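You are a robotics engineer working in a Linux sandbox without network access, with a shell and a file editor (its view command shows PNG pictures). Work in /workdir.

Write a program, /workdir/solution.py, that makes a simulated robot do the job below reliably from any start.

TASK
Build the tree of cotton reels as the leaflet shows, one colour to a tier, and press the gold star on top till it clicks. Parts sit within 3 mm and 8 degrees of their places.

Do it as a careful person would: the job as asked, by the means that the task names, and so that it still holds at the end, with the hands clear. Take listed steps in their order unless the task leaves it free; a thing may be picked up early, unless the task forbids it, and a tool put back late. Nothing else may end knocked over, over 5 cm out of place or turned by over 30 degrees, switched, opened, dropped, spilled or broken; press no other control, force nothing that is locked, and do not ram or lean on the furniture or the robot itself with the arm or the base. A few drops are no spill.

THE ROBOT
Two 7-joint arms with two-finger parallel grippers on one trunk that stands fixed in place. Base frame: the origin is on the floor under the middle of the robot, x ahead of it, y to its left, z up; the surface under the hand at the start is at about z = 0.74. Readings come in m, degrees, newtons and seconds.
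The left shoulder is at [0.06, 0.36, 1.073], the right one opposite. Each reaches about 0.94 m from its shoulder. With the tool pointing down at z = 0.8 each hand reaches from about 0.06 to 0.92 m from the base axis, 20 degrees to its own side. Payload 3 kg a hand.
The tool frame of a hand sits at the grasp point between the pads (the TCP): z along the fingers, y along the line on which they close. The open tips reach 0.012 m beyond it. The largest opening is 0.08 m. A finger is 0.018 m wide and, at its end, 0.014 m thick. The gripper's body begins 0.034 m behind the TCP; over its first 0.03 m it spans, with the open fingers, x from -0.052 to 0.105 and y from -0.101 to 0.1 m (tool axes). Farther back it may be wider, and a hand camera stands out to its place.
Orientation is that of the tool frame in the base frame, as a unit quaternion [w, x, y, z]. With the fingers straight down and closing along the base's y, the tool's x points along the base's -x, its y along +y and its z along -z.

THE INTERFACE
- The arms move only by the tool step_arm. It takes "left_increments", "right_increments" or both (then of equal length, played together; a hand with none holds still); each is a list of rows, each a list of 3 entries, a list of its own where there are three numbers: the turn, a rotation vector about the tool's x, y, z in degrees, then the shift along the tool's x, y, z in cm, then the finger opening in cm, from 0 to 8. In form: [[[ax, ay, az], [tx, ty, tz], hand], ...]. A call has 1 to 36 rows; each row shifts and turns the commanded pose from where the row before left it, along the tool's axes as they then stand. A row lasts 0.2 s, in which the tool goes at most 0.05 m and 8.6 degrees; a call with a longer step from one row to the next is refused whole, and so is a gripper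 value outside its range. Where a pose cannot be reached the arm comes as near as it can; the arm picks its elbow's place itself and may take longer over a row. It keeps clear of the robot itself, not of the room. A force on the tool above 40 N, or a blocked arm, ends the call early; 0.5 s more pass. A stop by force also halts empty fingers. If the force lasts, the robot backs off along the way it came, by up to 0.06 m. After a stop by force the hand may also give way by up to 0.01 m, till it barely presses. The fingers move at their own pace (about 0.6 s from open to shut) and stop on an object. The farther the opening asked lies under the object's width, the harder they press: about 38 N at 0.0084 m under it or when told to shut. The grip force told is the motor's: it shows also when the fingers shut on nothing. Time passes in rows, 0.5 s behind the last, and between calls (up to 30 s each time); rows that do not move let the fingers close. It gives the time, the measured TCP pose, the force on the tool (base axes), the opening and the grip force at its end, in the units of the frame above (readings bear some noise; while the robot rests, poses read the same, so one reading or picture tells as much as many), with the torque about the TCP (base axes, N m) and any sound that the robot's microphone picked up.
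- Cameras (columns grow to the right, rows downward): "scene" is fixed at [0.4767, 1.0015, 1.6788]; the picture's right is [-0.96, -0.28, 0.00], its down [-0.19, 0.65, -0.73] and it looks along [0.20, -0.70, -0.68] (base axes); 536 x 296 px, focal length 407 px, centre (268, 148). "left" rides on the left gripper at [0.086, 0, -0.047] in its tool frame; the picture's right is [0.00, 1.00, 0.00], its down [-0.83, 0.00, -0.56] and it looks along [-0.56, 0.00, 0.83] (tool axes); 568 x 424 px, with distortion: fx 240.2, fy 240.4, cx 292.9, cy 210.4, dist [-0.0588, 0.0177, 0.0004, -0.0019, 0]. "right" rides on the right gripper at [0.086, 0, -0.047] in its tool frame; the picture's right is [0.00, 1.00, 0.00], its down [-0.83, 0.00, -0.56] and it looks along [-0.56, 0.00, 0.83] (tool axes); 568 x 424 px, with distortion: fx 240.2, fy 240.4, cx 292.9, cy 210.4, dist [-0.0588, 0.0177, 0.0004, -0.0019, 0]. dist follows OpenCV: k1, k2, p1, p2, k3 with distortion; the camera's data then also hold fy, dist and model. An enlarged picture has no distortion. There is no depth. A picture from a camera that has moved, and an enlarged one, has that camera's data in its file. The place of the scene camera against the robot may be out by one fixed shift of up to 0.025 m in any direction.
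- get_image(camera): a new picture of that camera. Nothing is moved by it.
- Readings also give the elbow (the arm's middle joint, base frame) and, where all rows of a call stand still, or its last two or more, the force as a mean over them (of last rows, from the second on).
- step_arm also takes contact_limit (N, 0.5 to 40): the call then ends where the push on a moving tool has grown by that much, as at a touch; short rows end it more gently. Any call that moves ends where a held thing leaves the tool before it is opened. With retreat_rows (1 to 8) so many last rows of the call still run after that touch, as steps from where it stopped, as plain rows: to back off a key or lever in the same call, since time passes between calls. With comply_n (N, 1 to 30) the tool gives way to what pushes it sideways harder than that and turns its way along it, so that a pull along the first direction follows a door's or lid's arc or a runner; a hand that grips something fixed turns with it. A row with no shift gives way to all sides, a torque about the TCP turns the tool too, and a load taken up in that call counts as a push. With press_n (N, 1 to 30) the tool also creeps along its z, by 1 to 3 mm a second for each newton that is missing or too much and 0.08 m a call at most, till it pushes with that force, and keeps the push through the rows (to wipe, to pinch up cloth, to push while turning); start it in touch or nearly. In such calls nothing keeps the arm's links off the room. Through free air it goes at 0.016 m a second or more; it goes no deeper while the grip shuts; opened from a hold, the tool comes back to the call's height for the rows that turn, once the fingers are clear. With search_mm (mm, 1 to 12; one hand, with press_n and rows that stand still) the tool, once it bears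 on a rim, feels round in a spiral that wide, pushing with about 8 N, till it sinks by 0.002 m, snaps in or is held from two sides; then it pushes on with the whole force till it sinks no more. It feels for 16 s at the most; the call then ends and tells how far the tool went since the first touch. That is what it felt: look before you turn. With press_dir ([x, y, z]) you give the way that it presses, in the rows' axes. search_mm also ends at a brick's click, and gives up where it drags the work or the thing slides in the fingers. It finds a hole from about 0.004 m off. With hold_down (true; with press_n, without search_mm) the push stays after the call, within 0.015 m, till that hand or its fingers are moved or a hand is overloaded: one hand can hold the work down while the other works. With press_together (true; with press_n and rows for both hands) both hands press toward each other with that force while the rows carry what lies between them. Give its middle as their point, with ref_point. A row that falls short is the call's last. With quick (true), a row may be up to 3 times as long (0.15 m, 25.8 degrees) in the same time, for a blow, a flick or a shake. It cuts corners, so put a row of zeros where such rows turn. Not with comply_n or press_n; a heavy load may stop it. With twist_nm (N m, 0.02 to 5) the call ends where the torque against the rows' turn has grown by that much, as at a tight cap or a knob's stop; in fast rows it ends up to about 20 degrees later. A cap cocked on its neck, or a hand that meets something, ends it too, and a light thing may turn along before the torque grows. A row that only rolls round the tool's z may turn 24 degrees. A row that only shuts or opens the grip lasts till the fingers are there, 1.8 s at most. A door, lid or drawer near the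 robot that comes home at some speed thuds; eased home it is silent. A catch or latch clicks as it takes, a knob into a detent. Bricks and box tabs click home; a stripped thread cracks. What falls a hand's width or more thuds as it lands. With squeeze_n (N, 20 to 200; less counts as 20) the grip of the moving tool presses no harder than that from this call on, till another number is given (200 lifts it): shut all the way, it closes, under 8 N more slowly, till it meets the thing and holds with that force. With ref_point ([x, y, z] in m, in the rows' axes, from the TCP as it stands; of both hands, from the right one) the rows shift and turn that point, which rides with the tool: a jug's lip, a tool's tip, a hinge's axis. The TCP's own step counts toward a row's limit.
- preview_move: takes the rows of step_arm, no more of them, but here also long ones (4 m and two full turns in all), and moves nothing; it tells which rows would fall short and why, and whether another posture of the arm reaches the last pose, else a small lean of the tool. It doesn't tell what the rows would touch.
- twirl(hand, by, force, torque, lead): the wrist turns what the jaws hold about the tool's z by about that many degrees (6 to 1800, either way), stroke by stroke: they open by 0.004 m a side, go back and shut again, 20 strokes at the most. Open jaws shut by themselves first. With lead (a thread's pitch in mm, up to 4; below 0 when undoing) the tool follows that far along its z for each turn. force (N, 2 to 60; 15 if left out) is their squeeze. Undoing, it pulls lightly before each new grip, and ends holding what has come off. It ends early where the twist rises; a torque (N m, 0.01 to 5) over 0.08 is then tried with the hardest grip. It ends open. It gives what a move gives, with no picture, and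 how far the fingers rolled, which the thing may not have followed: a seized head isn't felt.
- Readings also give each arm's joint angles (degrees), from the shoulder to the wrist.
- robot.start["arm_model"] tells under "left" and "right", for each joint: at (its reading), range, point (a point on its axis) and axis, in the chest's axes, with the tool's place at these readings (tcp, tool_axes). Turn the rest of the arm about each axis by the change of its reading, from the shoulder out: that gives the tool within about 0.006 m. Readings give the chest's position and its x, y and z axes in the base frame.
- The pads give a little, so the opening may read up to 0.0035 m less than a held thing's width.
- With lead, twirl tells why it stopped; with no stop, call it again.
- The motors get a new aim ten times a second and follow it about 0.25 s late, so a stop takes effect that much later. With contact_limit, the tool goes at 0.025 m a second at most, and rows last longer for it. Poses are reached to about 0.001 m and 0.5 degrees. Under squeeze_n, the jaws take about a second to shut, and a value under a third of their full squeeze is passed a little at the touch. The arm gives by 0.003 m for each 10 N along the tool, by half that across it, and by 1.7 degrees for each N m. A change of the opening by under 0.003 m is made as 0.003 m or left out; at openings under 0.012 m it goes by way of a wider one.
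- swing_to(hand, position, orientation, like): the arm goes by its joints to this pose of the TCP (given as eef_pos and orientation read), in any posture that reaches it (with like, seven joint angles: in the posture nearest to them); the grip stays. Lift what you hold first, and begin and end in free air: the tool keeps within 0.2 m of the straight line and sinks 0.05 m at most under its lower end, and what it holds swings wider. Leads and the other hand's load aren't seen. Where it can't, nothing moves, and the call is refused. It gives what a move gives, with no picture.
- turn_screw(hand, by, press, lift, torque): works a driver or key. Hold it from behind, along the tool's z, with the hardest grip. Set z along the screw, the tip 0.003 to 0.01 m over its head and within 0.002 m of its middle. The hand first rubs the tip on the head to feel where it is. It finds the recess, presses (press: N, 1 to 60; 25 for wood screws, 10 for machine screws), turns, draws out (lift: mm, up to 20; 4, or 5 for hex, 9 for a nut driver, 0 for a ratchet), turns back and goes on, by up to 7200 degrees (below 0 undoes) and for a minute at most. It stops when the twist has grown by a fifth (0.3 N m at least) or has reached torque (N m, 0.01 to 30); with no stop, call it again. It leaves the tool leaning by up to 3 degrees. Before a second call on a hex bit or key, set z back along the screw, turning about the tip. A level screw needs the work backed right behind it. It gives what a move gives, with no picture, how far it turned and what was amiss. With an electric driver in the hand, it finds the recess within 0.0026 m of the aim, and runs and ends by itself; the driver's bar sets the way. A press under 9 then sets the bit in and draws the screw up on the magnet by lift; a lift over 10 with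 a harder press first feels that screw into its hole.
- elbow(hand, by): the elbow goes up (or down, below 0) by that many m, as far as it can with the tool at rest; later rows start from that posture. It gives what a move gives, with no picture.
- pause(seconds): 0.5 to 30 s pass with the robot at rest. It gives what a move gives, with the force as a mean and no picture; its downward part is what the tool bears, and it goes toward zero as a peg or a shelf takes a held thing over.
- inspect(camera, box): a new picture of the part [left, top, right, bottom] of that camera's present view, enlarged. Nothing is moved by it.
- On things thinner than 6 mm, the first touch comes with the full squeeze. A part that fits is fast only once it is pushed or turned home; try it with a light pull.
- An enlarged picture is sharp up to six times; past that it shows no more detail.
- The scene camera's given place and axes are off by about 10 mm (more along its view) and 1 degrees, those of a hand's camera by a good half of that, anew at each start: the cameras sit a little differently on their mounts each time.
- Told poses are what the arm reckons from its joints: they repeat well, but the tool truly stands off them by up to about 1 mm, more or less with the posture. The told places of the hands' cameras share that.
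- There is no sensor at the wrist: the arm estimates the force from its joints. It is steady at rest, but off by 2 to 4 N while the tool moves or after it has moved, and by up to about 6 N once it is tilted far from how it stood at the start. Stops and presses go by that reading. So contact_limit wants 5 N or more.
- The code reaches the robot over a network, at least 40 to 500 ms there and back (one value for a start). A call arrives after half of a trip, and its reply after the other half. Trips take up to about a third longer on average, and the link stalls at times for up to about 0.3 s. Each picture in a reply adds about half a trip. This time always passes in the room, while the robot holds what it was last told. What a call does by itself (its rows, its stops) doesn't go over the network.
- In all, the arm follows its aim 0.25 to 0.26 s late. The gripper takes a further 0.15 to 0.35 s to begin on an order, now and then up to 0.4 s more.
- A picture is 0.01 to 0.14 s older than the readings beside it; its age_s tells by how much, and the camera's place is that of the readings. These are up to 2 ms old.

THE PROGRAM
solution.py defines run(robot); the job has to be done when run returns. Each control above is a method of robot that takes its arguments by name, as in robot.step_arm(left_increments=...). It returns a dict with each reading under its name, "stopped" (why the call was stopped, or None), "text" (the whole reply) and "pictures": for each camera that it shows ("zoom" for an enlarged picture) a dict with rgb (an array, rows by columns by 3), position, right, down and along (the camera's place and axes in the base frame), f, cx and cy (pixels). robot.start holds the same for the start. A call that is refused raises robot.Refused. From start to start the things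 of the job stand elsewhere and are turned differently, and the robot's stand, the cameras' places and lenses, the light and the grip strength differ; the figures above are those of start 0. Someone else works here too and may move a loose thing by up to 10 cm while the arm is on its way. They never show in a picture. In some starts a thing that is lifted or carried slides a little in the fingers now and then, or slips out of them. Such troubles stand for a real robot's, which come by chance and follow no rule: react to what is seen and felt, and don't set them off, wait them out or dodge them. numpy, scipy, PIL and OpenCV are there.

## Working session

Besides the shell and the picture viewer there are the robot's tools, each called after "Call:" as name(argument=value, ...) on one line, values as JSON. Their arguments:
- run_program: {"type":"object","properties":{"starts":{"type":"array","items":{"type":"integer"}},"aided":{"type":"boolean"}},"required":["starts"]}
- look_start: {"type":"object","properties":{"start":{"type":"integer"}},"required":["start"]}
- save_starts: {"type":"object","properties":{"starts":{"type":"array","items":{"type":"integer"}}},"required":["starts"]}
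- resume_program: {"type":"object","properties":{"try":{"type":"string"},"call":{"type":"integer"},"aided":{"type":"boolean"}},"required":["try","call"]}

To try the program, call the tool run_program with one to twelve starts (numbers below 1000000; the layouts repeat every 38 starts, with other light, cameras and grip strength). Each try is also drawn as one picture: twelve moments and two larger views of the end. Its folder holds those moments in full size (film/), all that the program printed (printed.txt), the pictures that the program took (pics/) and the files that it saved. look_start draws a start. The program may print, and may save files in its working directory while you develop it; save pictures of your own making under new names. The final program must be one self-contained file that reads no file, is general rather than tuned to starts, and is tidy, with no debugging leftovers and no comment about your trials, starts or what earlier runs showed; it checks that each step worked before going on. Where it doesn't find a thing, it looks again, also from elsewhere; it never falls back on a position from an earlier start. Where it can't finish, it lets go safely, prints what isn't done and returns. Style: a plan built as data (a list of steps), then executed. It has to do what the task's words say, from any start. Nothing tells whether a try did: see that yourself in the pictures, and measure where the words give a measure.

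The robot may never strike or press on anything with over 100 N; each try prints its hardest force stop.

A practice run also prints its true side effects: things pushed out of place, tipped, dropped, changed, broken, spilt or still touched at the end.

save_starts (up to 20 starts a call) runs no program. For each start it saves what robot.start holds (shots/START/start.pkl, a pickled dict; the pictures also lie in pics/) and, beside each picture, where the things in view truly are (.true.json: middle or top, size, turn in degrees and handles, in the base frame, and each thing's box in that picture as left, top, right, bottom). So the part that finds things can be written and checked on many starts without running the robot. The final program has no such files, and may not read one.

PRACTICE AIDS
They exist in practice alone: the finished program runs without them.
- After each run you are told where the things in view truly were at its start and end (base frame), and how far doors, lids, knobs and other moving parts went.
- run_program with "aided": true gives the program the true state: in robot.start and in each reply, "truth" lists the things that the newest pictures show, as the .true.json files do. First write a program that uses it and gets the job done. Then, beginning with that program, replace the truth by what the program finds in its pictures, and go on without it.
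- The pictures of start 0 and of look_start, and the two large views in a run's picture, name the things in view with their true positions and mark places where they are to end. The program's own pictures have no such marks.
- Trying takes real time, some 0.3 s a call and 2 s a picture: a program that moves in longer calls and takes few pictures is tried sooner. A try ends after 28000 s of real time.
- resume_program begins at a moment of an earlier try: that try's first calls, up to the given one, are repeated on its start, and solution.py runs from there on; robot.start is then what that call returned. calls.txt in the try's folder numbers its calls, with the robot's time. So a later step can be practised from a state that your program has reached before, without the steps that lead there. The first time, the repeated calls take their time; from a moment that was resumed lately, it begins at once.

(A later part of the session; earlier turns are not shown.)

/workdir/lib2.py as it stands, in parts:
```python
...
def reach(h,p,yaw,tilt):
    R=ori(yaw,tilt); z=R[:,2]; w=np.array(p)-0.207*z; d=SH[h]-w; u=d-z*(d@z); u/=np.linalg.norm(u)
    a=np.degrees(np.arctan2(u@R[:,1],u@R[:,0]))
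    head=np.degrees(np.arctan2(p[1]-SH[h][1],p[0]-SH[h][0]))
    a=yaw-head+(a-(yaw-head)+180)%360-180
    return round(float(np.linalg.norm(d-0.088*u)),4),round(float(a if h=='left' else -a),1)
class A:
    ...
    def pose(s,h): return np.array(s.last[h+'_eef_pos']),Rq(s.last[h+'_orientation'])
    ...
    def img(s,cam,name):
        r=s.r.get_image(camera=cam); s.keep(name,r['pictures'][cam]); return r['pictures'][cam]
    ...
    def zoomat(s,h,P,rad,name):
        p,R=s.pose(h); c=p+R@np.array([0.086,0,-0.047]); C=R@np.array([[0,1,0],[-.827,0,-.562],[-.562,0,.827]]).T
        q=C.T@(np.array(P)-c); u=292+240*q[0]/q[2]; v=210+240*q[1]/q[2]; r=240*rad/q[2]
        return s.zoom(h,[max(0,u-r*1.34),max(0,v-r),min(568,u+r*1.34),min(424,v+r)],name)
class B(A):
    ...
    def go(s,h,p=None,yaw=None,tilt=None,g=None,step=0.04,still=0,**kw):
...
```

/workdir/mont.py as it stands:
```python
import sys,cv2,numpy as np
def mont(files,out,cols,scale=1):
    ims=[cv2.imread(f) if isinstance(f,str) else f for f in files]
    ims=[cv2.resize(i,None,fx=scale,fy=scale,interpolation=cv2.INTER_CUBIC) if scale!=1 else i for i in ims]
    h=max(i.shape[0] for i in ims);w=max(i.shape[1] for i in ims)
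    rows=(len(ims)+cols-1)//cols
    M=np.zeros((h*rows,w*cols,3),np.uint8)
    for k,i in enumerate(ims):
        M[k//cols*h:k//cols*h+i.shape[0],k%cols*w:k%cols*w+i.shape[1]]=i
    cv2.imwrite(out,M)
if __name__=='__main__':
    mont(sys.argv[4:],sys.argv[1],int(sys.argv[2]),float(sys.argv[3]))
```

```bash
cd /workdir; R=runs/008_start0; grep -v '^\[' $R/printed.txt | sed -E 's/\([0-9., -]+\) \[[0-9., -]+\] rot/rot/; s/ +/ /g' | grep -v '0.875 *\] left\|0.83 *\] left' | cut -c1-330; python3 mont.py v/a.png 4 0.8 $R/{pre0,prez0,grip0,gripz0,over0,overz0,seat0,over4,overz4,over6,done,Lpre,Lgrip,Lside,Lover,Ldone}.png
```

```text
go [ 0.5 -0.35 1.05] right [ 0.4993 -0.3504 1.0497] rot [ 0.23 -0.11 0.11] F [0.1, 0.3, 1.4] w 0.08 0.1 None 1.8 []
go [0.5995 0.3295 0.773 ] left [0.5996 0.329 0.7729] rot [ 0.11 -0.1 0.01] F [1.6, 1.1, 1.1] w 0.05 0.1 None 6.0 []
go [0.5995 0.3295 0.773 ] left [0.5991 0.3293 0.773 ] rot [ 0.11 -0.1 0.01] F [1.4, 0.2, -0.5] w 0.0319 38.0 None 7.9 []
go [0.8153 0.0871 0.819 ] left [0.8156 0.0874 0.8193] rot [ 0. -0.1 0. ] F [-0.5, 0.7, 0.9] w 0.0319 37.8 None 13.7 []
go [0.8153 0.0871 0.792 ] left [0.8155 0.0877 0.7951] rot [ 0.23 -0.1 0.02] F [-1.2, -0.2, 5.3] w 0.0319 38.4 None 16.1 []
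go [0.8155 0.0877 0.7951] left [0.8155 0.0879 0.7922] rot [-0.46 -0.1 -0.04] F [1.9, 0.5, -0.4] w 0.042 0.0 None 18.2 []
go [0.598 0.182 0.773] left [0.5973 0.1825 0.7739] rot [0.11 0.02 0.01] F [0.3, -0.2, 0.6] w 0.05 0.1 None 22.7 []
go [0.598 0.182 0.773] left [0.5973 0.1825 0.7737] rot [0.11 0.02 0.01] F [0.5, -0.1, 0.5] w 0.0317 38.5 None 24.0 []
go [0.8153 0.1531 0.819 ] left [0.8155 0.1537 0.8198] rot [ 0.12 0.02 -0.1 ] F [-0.9, 2.1, -0.2] w 0.0317 38.6 None 28.4 []
go [0.8153 0.1531 0.792 ] left [0.8156 0.1534 0.7955] rot [ 0.12 0.02 -0.1 ] F [-0.9, 0.4, 5.0] w 0.0317 37.4 None 30.9 []
go [0.8156 0.1534 0.7955] left [0.8154 0.1544 0.7924] rot [ 0.12 0.02 -0.1 ] F [0.0, -0.7, -1.2] w 0.0418 0.1 None 32.9 []
go [0.599 0.254 0.773] left [0.5982 0.2522 0.7731] rot [-0.27 -0.1 0.44] F [-0.7, -0.3, 0.4] w 0.0498 0.1 None 37.6 []
go [0.599 0.254 0.773] left [0.5981 0.2522 0.7731] rot [-0.27 -0.1 0.44] F [-0.9, -0.2, 0.0] w 0.0317 38.2 None 39.4 []
go [0.7647 0.046 0.819 ] left [0.7652 0.045 0.8195] rot [-0.38 -0.1 0.43] F [1.4, 1.5, -0.9] w 0.0317 38.1 None 44.0 []
go [0.7647 0.046 0.792 ] left [0.7647 0.0453 0.8117] rot [-0.27 0.02 0.44] F [-0.1, -1.4, -0.2] w 0.0317 38.1 stopped in row 4 (left hand): the force on the tool changed by as much as was asked; the commanded pose now lies on the row's line, as far along as the tool got 46.0 ["stopped in row 4 (left hand): the force on the tool 
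go [0.7647 0.0453 0.8117] left [0.764 0.0457 0.7947] rot [-0.46 -0.1 -0.04] F [-0.9, 0.9, 2.8] w 0.0317 38.3 stopped in row 7 (left hand): it sank and bears again, or is held from two sides; the commanded pose is now the measured one 50.0 ['the left tool went since the first touch: [-0.0009, 0.0007, -0.0173]', 'stopped in row 7 
go [0.764 0.0457 0.7947] left [0.7641 0.0457 0.7947] rot [ 0.01 0.02 -0.11] F [-0.4, 1.3, 1.0] w 0.0418 0.0 None 51.6 []
go [0.596 0.406 0.773] left [0.597 0.4061 0.7739] rot [ 0.12 0.02 -0.1 ] F [0.0, -0.7, 0.8] w 0.0498 0.1 None 57.1 []
go [0.596 0.406 0.773] left [0.5965 0.4063 0.7735] rot [ 0.12 0.02 -0.1 ] F [0.6, 0.4, 1.2] w 0.0319 19.1 None 58.9 []
go [0.7652 0.1942 0.819 ] left [0.7654 0.1934 0.8186] rot [ 0.12 0.13 -0.1 ] F [-0.4, -0.3, -2.4] w 0.0319 18.9 None 63.7 []
go [0.7652 0.1942 0.792 ] left [0.7659 0.1934 0.8123] rot [ 0.12 0.02 -0.1 ] F [0.0, -0.3, 0.8] w 0.0319 18.7 stopped in row 3 (left hand): the force on the tool changed by as much as was asked; the commanded pose now lies on the row's line, as far along as the tool got 65.7 ["stopped in row 3 (left hand): the force on the tool 
go [0.7659 0.1934 0.8123] left [0.7654 0.1935 0.7952] rot [ 0.12 -0.44 -0.1 ] F [0.3, 0.4, 1.8] w 0.0319 19.2 stopped in row 7 (left hand): it sank and bears again, or is held from two sides; the commanded pose is now the measured one 68.8 ['the left tool went since the first touch: [-0.0003, 0.0001, -0.0168]', 'stopped in row 7
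go [0.7654 0.1935 0.7952] left [0.7655 0.1935 0.7951] rot [-0.1 0.13 -0.12] F [0.8, -1.1, 0.5] w 0.042 0.0 None 70.4 []
go [0.672 0.399 0.773] left [0.6723 0.399 0.7732] rot [-0.11 0.11 -0.11] F [0.1, 1.6, 2.4] w 0.05 0.1 None 75.2 []
go [0.672 0.399 0.773] left [0.6721 0.399 0.7729] rot [-0.11 0.11 -0.11] F [0.2, 1.9, 2.4] w 0.0317 38.2 None 77.0 []
go [0.7014 0.0607 0.819 ] left [0.7023 0.0602 0.8197] rot [-0.11 0. -0.11] F [-0.9, 0.3, -0.1] w 0.0317 37.7 None 82.6 []
go [0.7014 0.0607 0.792 ] left [0.702 0.0605 0.8129] rot [-0.11 0.23 -0.11] F [0.2, -1.4, 0.3] w 0.0317 37.3 stopped in row 4 (left hand): the force on the tool changed by as much as was asked; the commanded pose now lies on the row's line, as far along as the tool got 84.6 ["stopped in row 4 (left hand): the force on the tool c
go [0.702 0.0605 0.8129] left [0.7009 0.0616 0.7948] rot [-0.23 -0.23 -0.23] F [-0.6, 0.3, 1.9] w 0.0317 38.0 stopped in row 7 (left hand): it sank and bears again, or is held from two sides; the commanded pose is now the measured one 88.8 ['the left tool went since the first touch: [-0.0018, 0.0013, -0.018]', 'stopped in row 7 
go [0.7009 0.0616 0.7948] left [0.7008 0.0617 0.7948] rot [-0.23 -0.23 -0.23] F [-0.3, 0.4, 1.0] w 0.0416 0.1 None 90.5 []
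go [0.679 0.333 0.773] left [0.6787 0.3333 0.7743] rot [ 0. -0.23 0.23] F [0.5, -1.4, 0.3] w 0.0498 0.2 None 95.2 []
go [0.679 0.333 0.773] left [0.6788 0.3335 0.7731] rot [ 0. -0.23 0.23] F [0.5, -0.4, -0.2] w 0.0319 37.9 None 97.0 []
go [0.7024 0.1795 0.819 ] left [0.7025 0.1789 0.8198] rot [ 0. -0.34 0.23] F [0.8, 0.7, 1.2] w 0.0319 37.8 None 101.1 []
go [0.7024 0.1795 0.792 ] left [0.7027 0.1789 0.8133] rot [ 0. -0.23 0.23] F [1.1, 0.9, -0.1] w 0.0319 38.0 stopped in row 4 (left hand): the force on the tool changed by as much as was asked; the commanded pose now lies on the row's line, as far along as the tool got 103.1 ["stopped in row 4 (left hand): the force on the tool c
go [0.7027 0.1789 0.8133] left [0.6995 0.1813 0.7951] rot [ 0. 0.23 -0.23] F [-0.9, 0.6, 0.9] w 0.0319 38.1 stopped in row 7 (left hand): it sank and bears again, or is held from two sides; the commanded pose is now the measured one 109.5 ['the left tool went since the first touch: [-0.0034, 0.002, -0.0181]', 'stopped in row 7 (
go [0.6995 0.1813 0.7951] left [0.6995 0.1813 0.7951] rot [ 0. 0.23 -0.23] F [-0.6, 0.3, 0.1] w 0.042 0.0 None 111.2 []
go [0.734 0.387 0.773] left [0.735 0.3873 0.773 ] rot [-0.11 -0.11 -0.23] F [0.2, -0.4, -1.2] w 0.05 0.0 None 115.4 []
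go [0.734 0.387 0.773] left [0.7349 0.3873 0.7728] rot [-0.11 -0.11 -0.23] F [0.2, -0.4, -1.4] w 0.0319 38.2 None 117.2 []
go [0.6708 0.1201 0.819 ] left [0.6713 0.1201 0.8189] rot [-0.11 -0.11 -0.23] F [-0.3, 1.5, -0.2] w 0.0319 38.2 None 121.8 []
go [0.6708 0.1201 0.792 ] left [0.6713 0.1199 0.8127] rot [ 0. -0.11 -0.23] F [1.1, 0.7, 1.1] w 0.0319 37.7 stopped in row 3 (left hand): the force on the tool changed by as much as was asked; the commanded pose now lies on the row's line, as far along as the tool got 123.7 ["stopped in row 3 (left hand): the force on the tool c
go [0.6713 0.1199 0.8127] left [0.6723 0.1222 0.7948] rot [-0.11 -0.11 0.34] F [0.4, 1.6, -0.5] w 0.0319 38.5 stopped in row 7 (left hand): it sank and bears again, or is held from two sides; the commanded pose is now the measured one 128.4 ['the left tool went since the first touch: [0.0008, 0.0024, -0.018]', 'stopped in row 7 
go [0.6723 0.1222 0.7948] left [0.6723 0.1223 0.7948] rot [-0.11 -0.11 -0.23] F [0.3, 1.4, -0.5] w 0.042 0.1 None 130.1 []
go [0.7 0.12 0.93] left [0.6998 0.1203 0.9297] rot [-0.11 -0.11 -0.11] F [0.5, -0.1, -0.2] w 0.08 0.1 None 132.9 []
go [0.8 0.3 0.9] left [0.8004 0.3005 0.9002] rot [ 0.13 0.02 -0.22] F [-0.7, -0.8, -1.3] w 0.0448 0.1 None 135.1 []
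go [0.8694 0.3257 0.85 ] left [0.8693 0.3259 0.8494] rot [ 0.24 0.18 -0.08] F [1.0, -0.2, -1.0] w 0.0448 0.0 None 136.5 []
go [0.8694 0.3257 0.783 ] left [0.8704 0.3254 0.7835] rot [ 0.24 0.07 -0.08] F [1.1, -1.0, -0.1] w 0.0448 0.1 None 138.3 []
go [0.8694 0.3257 0.783 ] left [0.8702 0.3255 0.7833] rot [ 0.24 0.07 -0.08] F [0.1, -0.4, 0.1] w 0.0199 38.2 None 140.1 []
go [0.8694 0.3257 0.88 ] left [0.8698 0.3263 0.8802] rot [ 0.24 -0.17 -0.08] F [0.8, -0.4, -1.2] w 0.0199 38.0 None 142.1 []
go [0.79 0.2 0.9 ] left [0.7904 0.1999 0.8998] rot [-0.05 -0.11 -0. ] F [1.5, -0.1, -0.4] w 0.0199 37.8 None 143.7 []
go [0.7468 0.1201 0.9 ] left [0.7466 0.1213 0.8997] rot [ 0.16 -0.15 0.14] F [-1.3, -1.2, -1.5] w 0.0199 38.0 None 145.3 []
go [0.7468 0.1201 0.868 ] left [0.7468 0.1209 0.867 ] rot [ 0.05 -0.13 0.13] F [-0.1, -0.4, 0.1] w 0.0199 38.1 None 146.4 []
go [0.7468 0.1201 0.847 ] left [0.7474 0.1209 0.8497] rot [ 0.12 -0.38 0.15] F [1.0, 0.6, 6.0] w 0.0199 37.6 None 148.4 []
go [0.7468 0.1201 0.847 ] left [0.7474 0.1209 0.8497] rot [ 0.01 -0.35 0.13] F [-0.9, 1.4, 11.1] w 0.0199 38.3 None 150.4 []
go [0.7474 0.1209 0.8497] left [0.7466 0.1207 0.8437] rot [-0.14 0.14 0.2 ] F [-0.5, 1.9, -0.4] w 0.042 0.1 None 152.7 []
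go [0.7468 0.1201 0.93 ] left [0.7473 0.1197 0.9298] rot [ 0.26 0.04 -0.33] F [1.2, -0.7, -0.2] w 0.042 0.1 None 153.9 []
go [0.7 0.12 0.98] left [0.6998 0.1193 0.9811] rot [ 0.11 -0.11 -0.46] F [0.6, 0.6, -1.8] w 0.08 0.0 None 155.4 []
```

View /workdir/v/a.png

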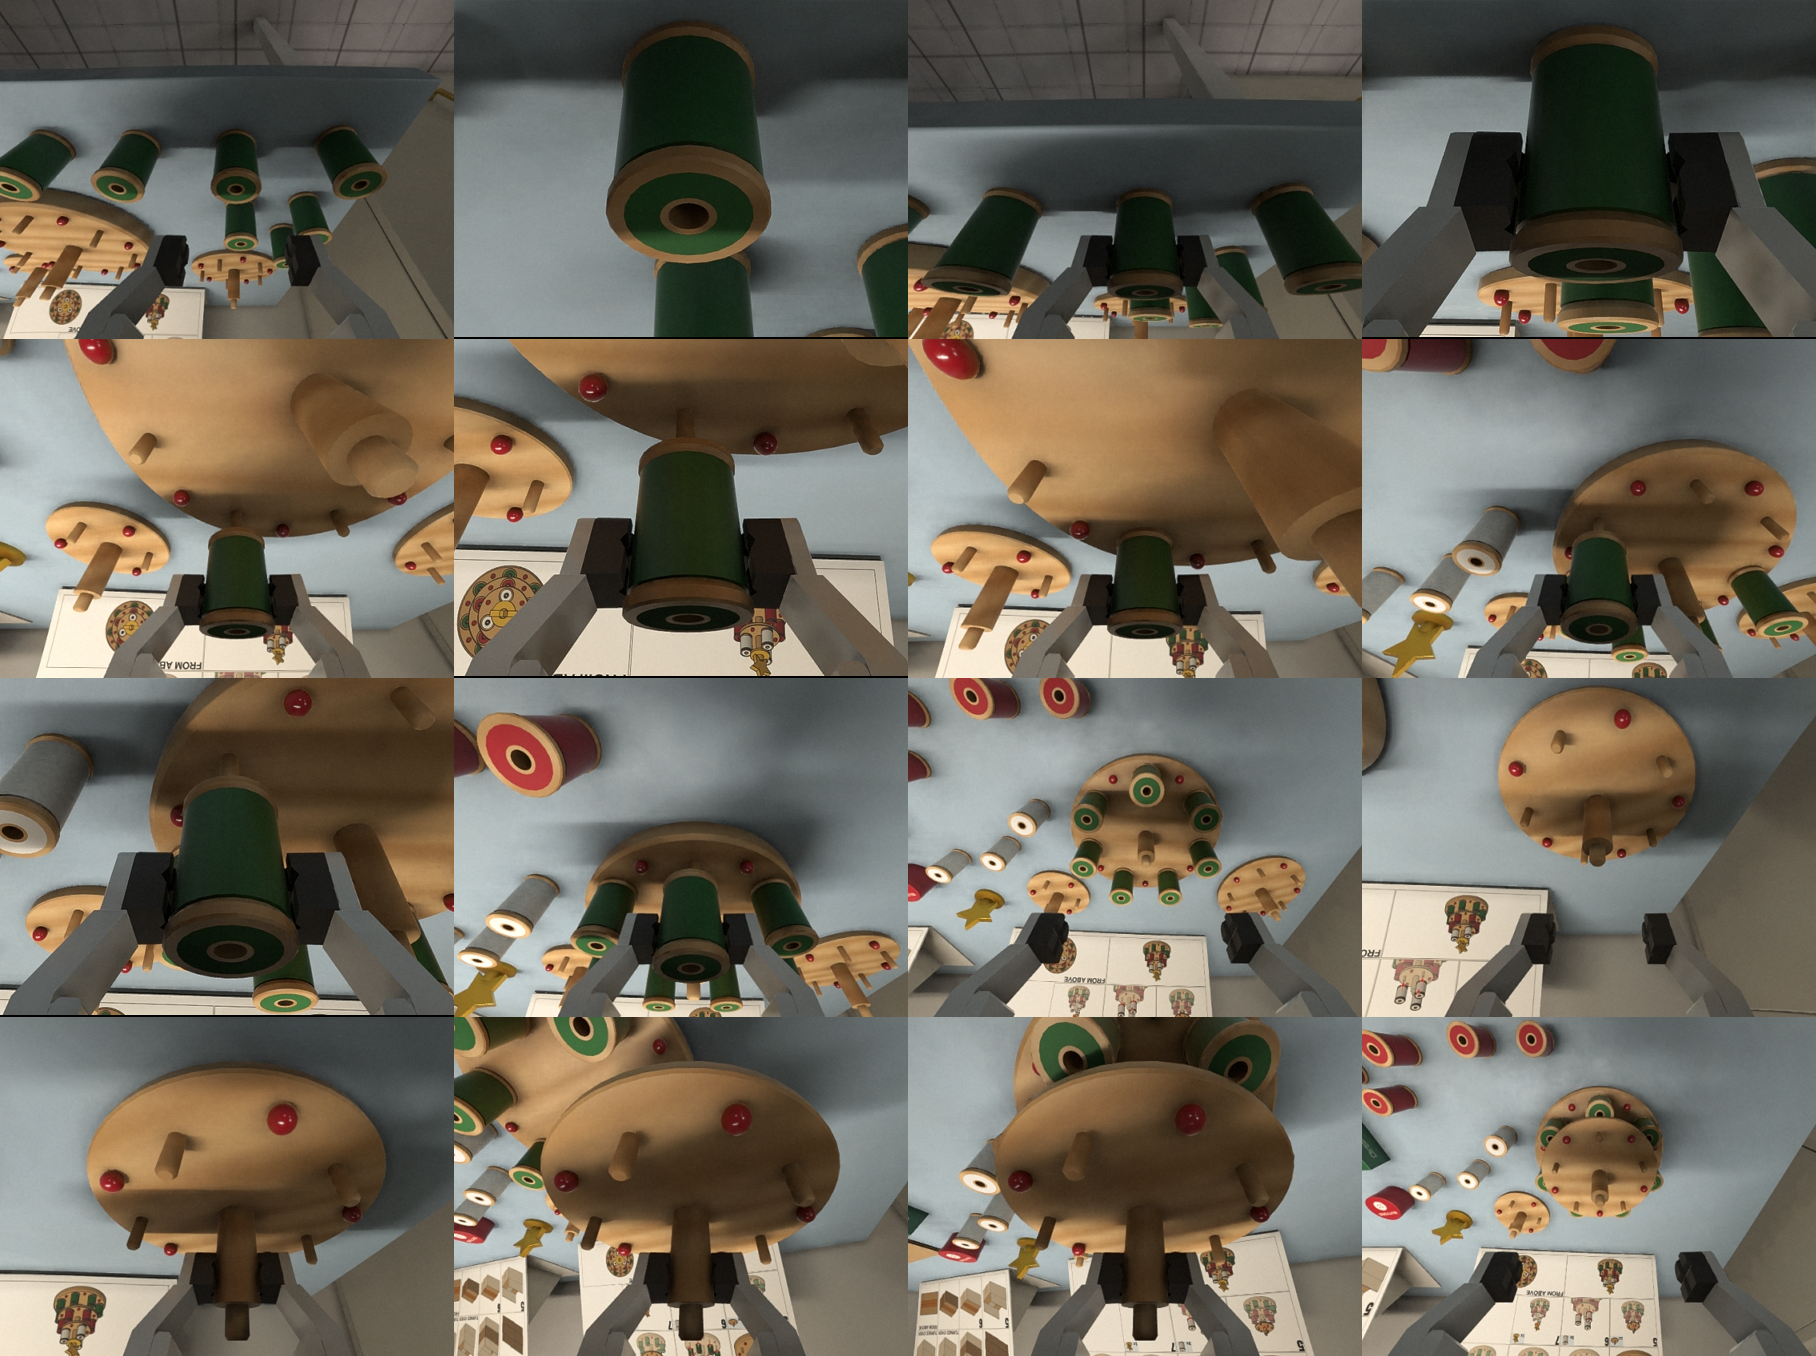

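```bash
cd /workdir; python3 -c "
from lib1 import *
for t in (20,25,30,35,40,45): print(t,reach('right',[0.897,-0.175,0.785],166,-t),reach('right',[0.747,0.12,0.96],180,-t),reach('right',[0.878,-0.033,0.783],205,-t),reach('right',[0.747,0.12,0.91],191,-t))"
cat lib2.py > solution.py; cat >> solution.py <<'E'
def run(robot):
    a=B(robot); h='right'
    a.go('left',[0.5,0.4,1.05],0,0)
    a.go(h,[0.68,-0.15,0.97],100,0); a.go(h,[0.75,-0.1,0.95],205,-35,g=4.5)
    C=np.array([0.747,0.1215])
    S=[0.878,-0.033]
    a.go(h,[*S,0.85]); a.img(h,'Spre'); a.zoomat(h,[*S,0.75],0.06,'Sprez')
    a.go(h,[*S,0.783],step=0.02); a.go(h,g=0); a.img(h,'Sgrip'); a.zoomat(h,[*S,0.75],0.06,'Sgripz')
    a.go(h,[0.87,-0.033,0.86]);a.go(h,[0.83,-0.02,0.94]); a.go(h,[0.747,0.04,0.94],191); a.img(h,'Sside')
    a.go(h,[*C,0.94]); a.go(h,[*C,0.921],step=0.02); a.img(h,'Sover')
    r=a.go(h,[*C,0.90],step=0.005,contact_limit=7)
    if a.pose(h)[0][2]>0.908:
        r=a.go(h,still=6,press_n=8,search_mm=4,press_dir=list(a.pose(h)[1].T@[0,0,-1]))
    a.cmd[h]=a.pose(h); a.go(h)
    a.go(h,g=4.2); a.go(h,[*C,0.98]); a.img(h,'Sdone')
    T=[0.897,-0.175]
    a.go(h,[0.85,-0.17,0.95],166,-30,g=7)
    a.go(h,[*T,0.85]); a.img(h,'Tpre'); a.zoomat(h,[*T,0.77],0.045,'Tprez')
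    a.go(h,[*T,0.786],step=0.02); a.img(h,'Tat'); a.go(h,g=0); a.img(h,'Tgrip'); a.zoomat(h,[*T,0.77],0.045,'Tgripz')
    a.go(h,[*T,0.86]);a.go(h,[0.83,-0.1,1.0]); a.go(h,[0.747,0.05,1.0],180); a.img(h,'Tside'); a.zoomat(h,[0.747,0.05,0.985],0.045,'Tsidez')
    a.go(h,[*C,1.0]); a.go(h,[*C,0.977],step=0.02); a.img(h,'Tover')
    r=a.go(h,[*C,0.955],step=0.005,contact_limit=7)
    if a.pose(h)[0][2]>0.968:
        r=a.go(h,still=6,press_n=8,search_mm=4,press_dir=list(a.pose(h)[1].T@[0,0,-1]))
    a.img(h,'Tseat')
    for f in (12,20,28):
        r=a.go(h,still=10,press_n=f,press_dir=list(a.pose(h)[1].T@[0,0,-1])); print(r['text'])
    a.img(h,'Tpressed')
    a.go(h,g=7); a.go(h,[*C,1.03]); a.img(h,'Tdone')
    print([t for t in robot.get_image(camera='right')['truth'] if 'reel' not in t['name']])
E
```

```text
20 (0.7205, -148.5) (0.6988, -141.7) (0.7383, -183.9) (0.6902, -152.9)
25 (0.7104, -146.3) (0.6865, -140.1) (0.7273, -184.2) (0.6776, -151.5)
30 (0.7018, -143.7) (0.6753, -138.3) (0.7182, -184.6) (0.6663, -149.7)
35 (0.6948, -140.5) (0.6652, -136.1) (0.7111, -185.1) (0.6565, -147.5)
40 (0.6893, -136.5) (0.6564, -133.4) (0.706, -185.8) (0.6482, -144.8)
45 (0.6852, -131.6) (0.6488, -130.2) (0.7032, -186.7) (0.6416, -141.4)
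```

Call:
resume_program(try="runs/008_start0", call=119, aided=true)

```text
start 0: the program ran to its end; ended at 218 s after 50 calls; force stops 0; side effects: none; picture: runs/009_start0/film.png
truly, at the start (base frame, m): tree base middle [0.747, 0.12, 0.779], turned -90.0 degrees; green cotton reel middle [0.596, 0.406, 0.762], turned -48.0 degrees; green cotton reel middle [0.599, 0.329, 0.762], turned -31.0 degrees; green cotton reel middle [0.598, 0.182, 0.762], turned 24.0 degrees; green cotton reel middle [0.672, 0.399, 0.762], turned 56.0 degrees; green cotton reel middle [0.679, 0.333, 0.762], turned 87.0 degrees; green cotton reel middle [0.599, 0.254, 0.762], turned 155.0 degrees; green cotton reel middle [0.734, 0.387, 0.762], turned 168.0 degrees; large round tier middle [0.869, 0.325, 0.772], turned -67.0 degrees; red cotton reel middle [0.625, -0.202, 0.762], turned -94.0 degrees; red cotton reel middle [0.604, -0.118, 0.762], turned -91.0 degrees; red cotton reel middle [0.599, 0.052, 0.762], turned -26.0 degrees; red cotton reel middle [0.657, -0.153, 0.762], turned -2.0 degrees; red cotton reel middle [0.598, -0.02, 0.762], turned 53.0 degrees; small round tier middle [0.878, -0.033, 0.772], turned -76.0 degrees; white cotton reel middle [0.773, -0.083, 0.762], turned 122.0 degrees
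truly, at the end (base frame, m): tree base middle [0.747, 0.122, 0.779], turned -90.0 degrees; green cotton reel middle [0.764, 0.195, 0.784], turned -48.0 degrees; green cotton reel middle [0.815, 0.089, 0.784], turned -32.0 degrees; green cotton reel middle [0.816, 0.154, 0.784], turned 23.0 degrees; green cotton reel middle [0.699, 0.063, 0.784], turned 57.0 degrees; green cotton reel middle [0.7, 0.181, 0.784], turned 86.0 degrees; green cotton reel middle [0.764, 0.048, 0.784], turned 155.0 degrees; green cotton reel middle [0.671, 0.122, 0.784], turned 168.0 degrees; large round tier middle [0.747, 0.122, 0.839], turned -90.0 degrees; red cotton reel middle [0.625, -0.202, 0.762], turned -94.0 degrees; red cotton reel middle [0.604, -0.118, 0.762], turned -91.0 degrees; red cotton reel middle [0.599, 0.052, 0.762], turned -26.0 degrees; red cotton reel middle [0.657, -0.153, 0.762], turned -2.0 degrees; red cotton reel middle [0.598, -0.02, 0.762], turned 53.0 degrees; small round tier middle [0.747, 0.122, 0.891], turned -88.0 degrees; white cotton reel middle [0.773, -0.083, 0.762], turned 122.0 degrees
orque: [-0.09, 0.12, 0.08]
left_gripper_width: 0.08
left_grasp_force: 0.1
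left_joint angles: [0.3, -16.6, -5.1, 139.9, -2.1, 56.9, -3.5]
left_elbow: [0.048, 0.367, 1.3989]
right_eef_pos: [0.7479, 0.1223, 0.9574]
right_orientation: [-0.006, 0.965, -0.001, 0.261]
right_force: [0.6, -1.0, 20.1]
right_mean force: [0.78, -1.3, 19.11]
right_wrist_torque: [-0.1, 0.08, 0.04]
right_gripper_width: 0.0578
right_grasp_force: 38.1
right_joint angles: [34.0, 51.0, 4.9, 65.7, -31.7, 42.0, -123.7]
right_elbow: [0.302, -0.188, 1.208]
right joints allow a turn about the tool's z of: [270.0, -90.0]
chest position: [-0.0006, 0.0, 1.0731]
chest axes: [[1.0, 0.0, 0.0005], [0.0, 1.0, 0.0001], [-0.0005, -0.0001, 1.0]]
go [0.7479 0.1223 0.9574] right [0.7477 0.1224 0.9536] (0.6756, -138.0) [65.3, -123.5] rot [-0.06 -0.6   0.22] F [-0.3, -3.4, 27.9] w 0.0578 37.8 None 213.1 []
clock: 213.1
left_eef_pos: [0.4998, 0.3996, 1.0505]
left_orientation: [-0.002, 0.001, 1.0, 0.003]
left_force: [-0.4, 1.2, -1.1]
left_mean force: [-0.47, 1.12, -1.06]
left_wrist_torque: [-0.1, 0.12, 0.07]
left_gripper_width: 0.08
left_grasp_force: 0.1
left_joint angles: [0.3, -16.6, -5.1, 139.9, -2.1, 56.9, -3.5]
left_elbow: [0.048, 0.367, 1.3989]
right_eef_pos: [0.7477, 0.1224, 0.9536]
right_orientation: [0.0, 0.965, 0.002, 0.264]
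right_force: [-0.3, -3.4, 27.9]
right_mean force: [0.21, -2.97, 26.08]
right_wrist_torque: [-0.09, 0.03, 0.1]
right_gripper_width: 0.0578
right_grasp_force: 37.8
right_joint angles: [34.5, 51.5, 4.5, 65.3, -32.3, 42.3, -123.5]
right_elbow: [0.3021, -0.1858, 1.2051]
right joints allow a turn about the tool's z of: [270.0, -90.0]
chest position: [-0.0006, -0.0001, 1.0731]
chest axes: [[1.0, 0.0, 0.0007], [0.0, 1.0, 0.0002], [-0.0007, -0.0002, 1.0]]
go [0.7477 0.1224 0.9536] right [0.7476 0.119  0.9495] (0.6752, -138.8) [63.8, -124.1] rot [-1.66  0.45 -0.44] F [-2.3, -7.7, 26.3] w 0.0707 3.7 None 215.6 []
go [0.747  0.1215 1.03  ] right [0.7475 0.1223 1.0118] (0.6841, -139.2) [63.3, -127.1] rot [1.06 0.82 0.05] F [-1.3, 1.1, -2.2] w 0.0697 0.2 None 216.9 []
[{'name': 'tree base', 'centre': [0.747, 0.122, 0.779], 'size': [0.196, 0.196, 0.079], 'yaw': -90.0, 'tilt': 0, 'foot_top_z': [0.74, 0.819]}, {'name': 'large round tier', 'centre': [0.747, 0.122, 0.839], 'size': [0.15, 0.15, 0.065], 'yaw': -90.0, 'tilt': 0, 'foot_top_z': [0.807, 0.871]}, {'name': 'small round tier', 'centre': [0.747, 0.122, 0.891], 'size': [0.11, 0.11, 0.065], 'yaw': -88.0, 'tilt': 0, 'foot_top_z': [0.859, 0.924]}]
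```

```bash
cd /workdir; R=runs/009_start0; grep -v '^\[\|^left_\|^right_\|^chest\|^clock\|joints allow' $R/printed.txt | sed -E 's/ +/ /g' | cut -c1-400; python3 mont.py v/a.png 4 0.8 $R/{Spre,Sgrip,Sside,Sover,Sdone,Tpre,Tat,Tgripz,Tside,Tsidez,Tover,Tseat,Tpressed,Tdone}.png $R/film/1[01]*.png
```

```text
go [0.5 0.4 1.05] left [0.4997 0.3997 1.0496] (0.3988, -5.3) [140.2, -3.8] rot [ 0.11 0.11 -0.11] F [1.5, -0.1, -0.7] w 0.08 0.0 None 158.2 []
go [ 0.68 -0.15 0.97] right [ 0.6798 -0.1499 0.9707] (0.576, -81.3) [100.7, -80.4] rot [ 0.09 -0.07 -0.02] F [1.8, -1.8, -1.4] w 0.08 0.0 None 161.7 []
go [ 0.75 -0.1 0.95] right [ 0.7508 -0.0999 0.9507] (0.5472, -186.3) [106.6, -164.6] rot [ 0.19 -0.16 0.25] F [-1.0, 1.0, -1.8] w 0.045 0.1 None 165.3 []
go [ 0.878 -0.033 0.85 ] right [ 0.8782 -0.0326 0.8502] (0.6985, -184.5) [53.4, -171.9] rot [0.17 0.25 0.01] F [1.5, 1.6, -1.9] w 0.045 0.1 None 167.2 []
go [ 0.878 -0.033 0.783] right [ 0.8783 -0.033 0.7847] (0.7107, -184.7) [42.8, -173.9] rot [ 0.29 -0.1 -0.1 ] F [0.5, -1.0, 1.3] w 0.045 0.1 None 169.2 []
go [ 0.878 -0.033 0.783] right [ 0.8785 -0.0335 0.7839] (0.711, -184.8) [42.9, -173.8] rot [ 0.16 -0.02 -0.12] F [-0.5, -1.5, 0.3] w 0.0196 38.2 None 170.7 []
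go [ 0.87 -0.033 0.86 ] right [ 0.8701 -0.033 0.8605] (0.6891, -184.3) [58.7, -169.8] rot [ 0.23 -0. 0.02] F [-0.9, -0.3, -0.9] w 0.0196 37.3 None 172.6 []
go [ 0.83 -0.02 0.94] right [ 0.8305 -0.0199 0.9406] (0.6511, -181.3) [75.9, -164.0] rot [ 0.29 -0.1 -0.1 ] F [-0.5, -0.4, -0.3] w 0.0196 38.5 None 174.0 []
go [0.747 0.04 0.94 ] right [0.7473 0.0401 0.94 ] (0.6102, -153.8) [89.0, -131.2] rot [ 0.16 0.18 -0.12] F [-0.8, 1.5, 0.2] w 0.0196 38.0 None 175.4 []
go [0.747 0.1215 0.94 ] right [0.7471 0.1214 0.9406] (0.657, -147.9) [73.4, -129.5] rot [ 0.09 0.18 -0.26] F [0.0, -2.3, -1.5] w 0.0196 37.8 None 177.0 []
go [0.747 0.1215 0.921 ] right [0.7472 0.1212 0.9211] (0.6571, -147.5) [73.1, -128.5] rot [ 0.06 0.06 -0.15] F [-0.5, 0.8, -3.0] w 0.0196 38.1 None 178.0 []
go [0.747 0.1215 0.9 ] right [0.7474 0.122 0.9031] (0.6586, -147.0) [72.5, -127.6] rot [ 0.06 0.06 -0.15] F [0.4, -0.2, 0.1] w 0.0196 38.3 stopped in row 5 (right hand): the force on the tool changed by as much as was asked; the commanded pose now lies on the row's line, as far along as the tool got 180.3 ["stopped in row 5 (right hand): the force on the tool changed by as much as was asked; the c
go [0.7474 0.122 0.9031] right [0.7474 0.122 0.9031] (0.6586, -147.0) [72.5, -127.6] rot [ 0.06 0.06 -0.15] F [0.6, -0.2, 0.1] w 0.0196 38.0 None 181.2 []
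go [0.7474 0.122 0.9031] right [0.7474 0.1219 0.9031] (0.6582, -147.6) [72.6, -128.1] rot [0.04 0.03 0.33] F [0.7, -1.1, 1.1] w 0.0416 0.1 None 182.5 []
go [0.747 0.1215 0.98 ] right [0.7465 0.1207 0.9795] (0.6567, -149.7) [73.7, -132.1] rot [0.01 0.28 0.32] F [0.5, -0.2, -2.8] w 0.0416 0.1 None 183.6 []
go [ 0.85 -0.17 0.95] right [ 0.8502 -0.17 0.9507] (0.6432, -146.9) [79.1, -132.5] rot [-0.04 0.11 0.42] F [1.0, -0.3, -0.5] w 0.0695 0.1 None 186.1 []
go [ 0.897 -0.175 0.85 ] right [ 0.8976 -0.1755 0.8505] (0.6915, -145.3) [57.8, -133.9] rot [-0.06 -0.14 -0.05] F [0.1, 0.9, -1.0] w 0.0695 0.2 None 187.5 []
go [ 0.897 -0.175 0.786] right [ 0.8981 -0.1751 0.787 ] (0.7022, -143.7) [50.8, -132.8] rot [-0.17 -0.12 -0.08] F [-0.5, 0.7, -2.3] w 0.0695 0.0 None 189.7 []
go [ 0.897 -0.175 0.786] right [ 0.8983 -0.1752 0.7863] (0.7025, -143.7) [50.6, -132.8] rot [-0.06 -0.14 -0.05] F [-1.2, 1.0, -2.8] w 0.0576 38.1 None 191.8 []
go [ 0.897 -0.175 0.86 ] right [ 0.8974 -0.1753 0.8601] (0.6903, -145.5) [58.4, -133.8] rot [-0.06 -0.14 -0.05] F [-2.0, 0.9, -0.6] w 0.0576 37.8 None 193.6 []
go [ 0.83 -0.1 1. ] right [ 0.8296 -0.1005 1.0009] (0.6503, -141.7) [76.4, -127.3] rot [-0.17 -0.12 -0.08] F [1.2, 1.4, -3.0] w 0.0576 38.0 None 195.4 []
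go [0.747 0.05 1. ] right [0.7471 0.05 0.9999] (0.6369, -144.1) [80.9, -127.7] rot [-0.28 0.09 0.16] F [0.2, 0.9, 0.2] w 0.0576 38.1 None 197.1 []
go [0.747 0.1215 1. ] right [0.7465 0.1206 0.9998] (0.6781, -139.3) [64.3, -126.1] rot [-0.22 -0.13 -0.06] F [0.1, 2.6, -2.0] w 0.0576 38.1 None 198.8 []
go [0.747 0.1215 0.977 ] right [0.747 0.1215 0.977 ] (0.677, -138.6) [65.0, -125.0] rot [-0.11 -0.13 -0.03] F [-1.1, 0.6, 0.0] w 0.0576 37.9 None 199.8 []
go [0.747 0.1215 0.955 ] right [0.7477 0.1216 0.9694] (0.6768, -138.3) [65.3, -124.3] rot [ 0.11 -0.27 0.03] F [-1.1, 1.5, -0.8] w 0.0576 38.2 stopped in row 5 (right hand): the force on the tool changed by as much as was asked; the commanded pose now lies on the row's line, as far along as the tool got 201.8 ["stopped in row 5 (right hand): the force on the tool changed by as much as was asked; t
go [0.7477 0.1216 0.9694] right [0.747 0.1213 0.9581] (0.6755, -138.0) [65.8, -123.8] rot [-0. -0.27 0. ] F [0.5, 0.8, -0.9] w 0.0576 38.2 stopped in row 7 (right hand): it sank and bears again, or is held from two sides; the commanded pose is now the measured one 204.1 ['the right tool went since the first touch: [-0.0003, 0.0001, -0.0007]', 'heard: snap', 'stopped in row 7 (right hand): it sank 
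go [0.747 0.1213 0.9581] right [0.7477 0.1219 0.958 ] (0.6766, -138.1) [65.0, -124.1] rot [-0.11 -0.16 -0.03] F [0.6, -1.7, 12.2] w 0.0576 38.3 None 207.3 []
go [0.7477 0.1219 0.958 ] right [0.7479 0.1223 0.9574] (0.6771, -137.6) [65.7, -123.7] rot [ 0.69 -0.27 0.07] F [0.6, -1.0, 20.1] w 0.0578 38.1 None 210.2 []
go [0.7479 0.1223 0.9574] right [0.7477 0.1224 0.9536] (0.6756, -138.0) [65.3, -123.5] rot [-0.06 -0.6 0.22] F [-0.3, -3.4, 27.9] w 0.0578 37.8 None 213.1 []
go [0.7477 0.1224 0.9536] right [0.7476 0.119 0.9495] (0.6752, -138.8) [63.8, -124.1] rot [-1.66 0.45 -0.44] F [-2.3, -7.7, 26.3] w 0.0707 3.7 None 215.6 []
go [0.747 0.1215 1.03 ] right [0.7475 0.1223 1.0118] (0.6841, -139.2) [63.3, -127.1] rot [1.06 0.82 0.05] F [-1.3, 1.1, -2.2] w 0.0697 0.2 None 216.9 []
```

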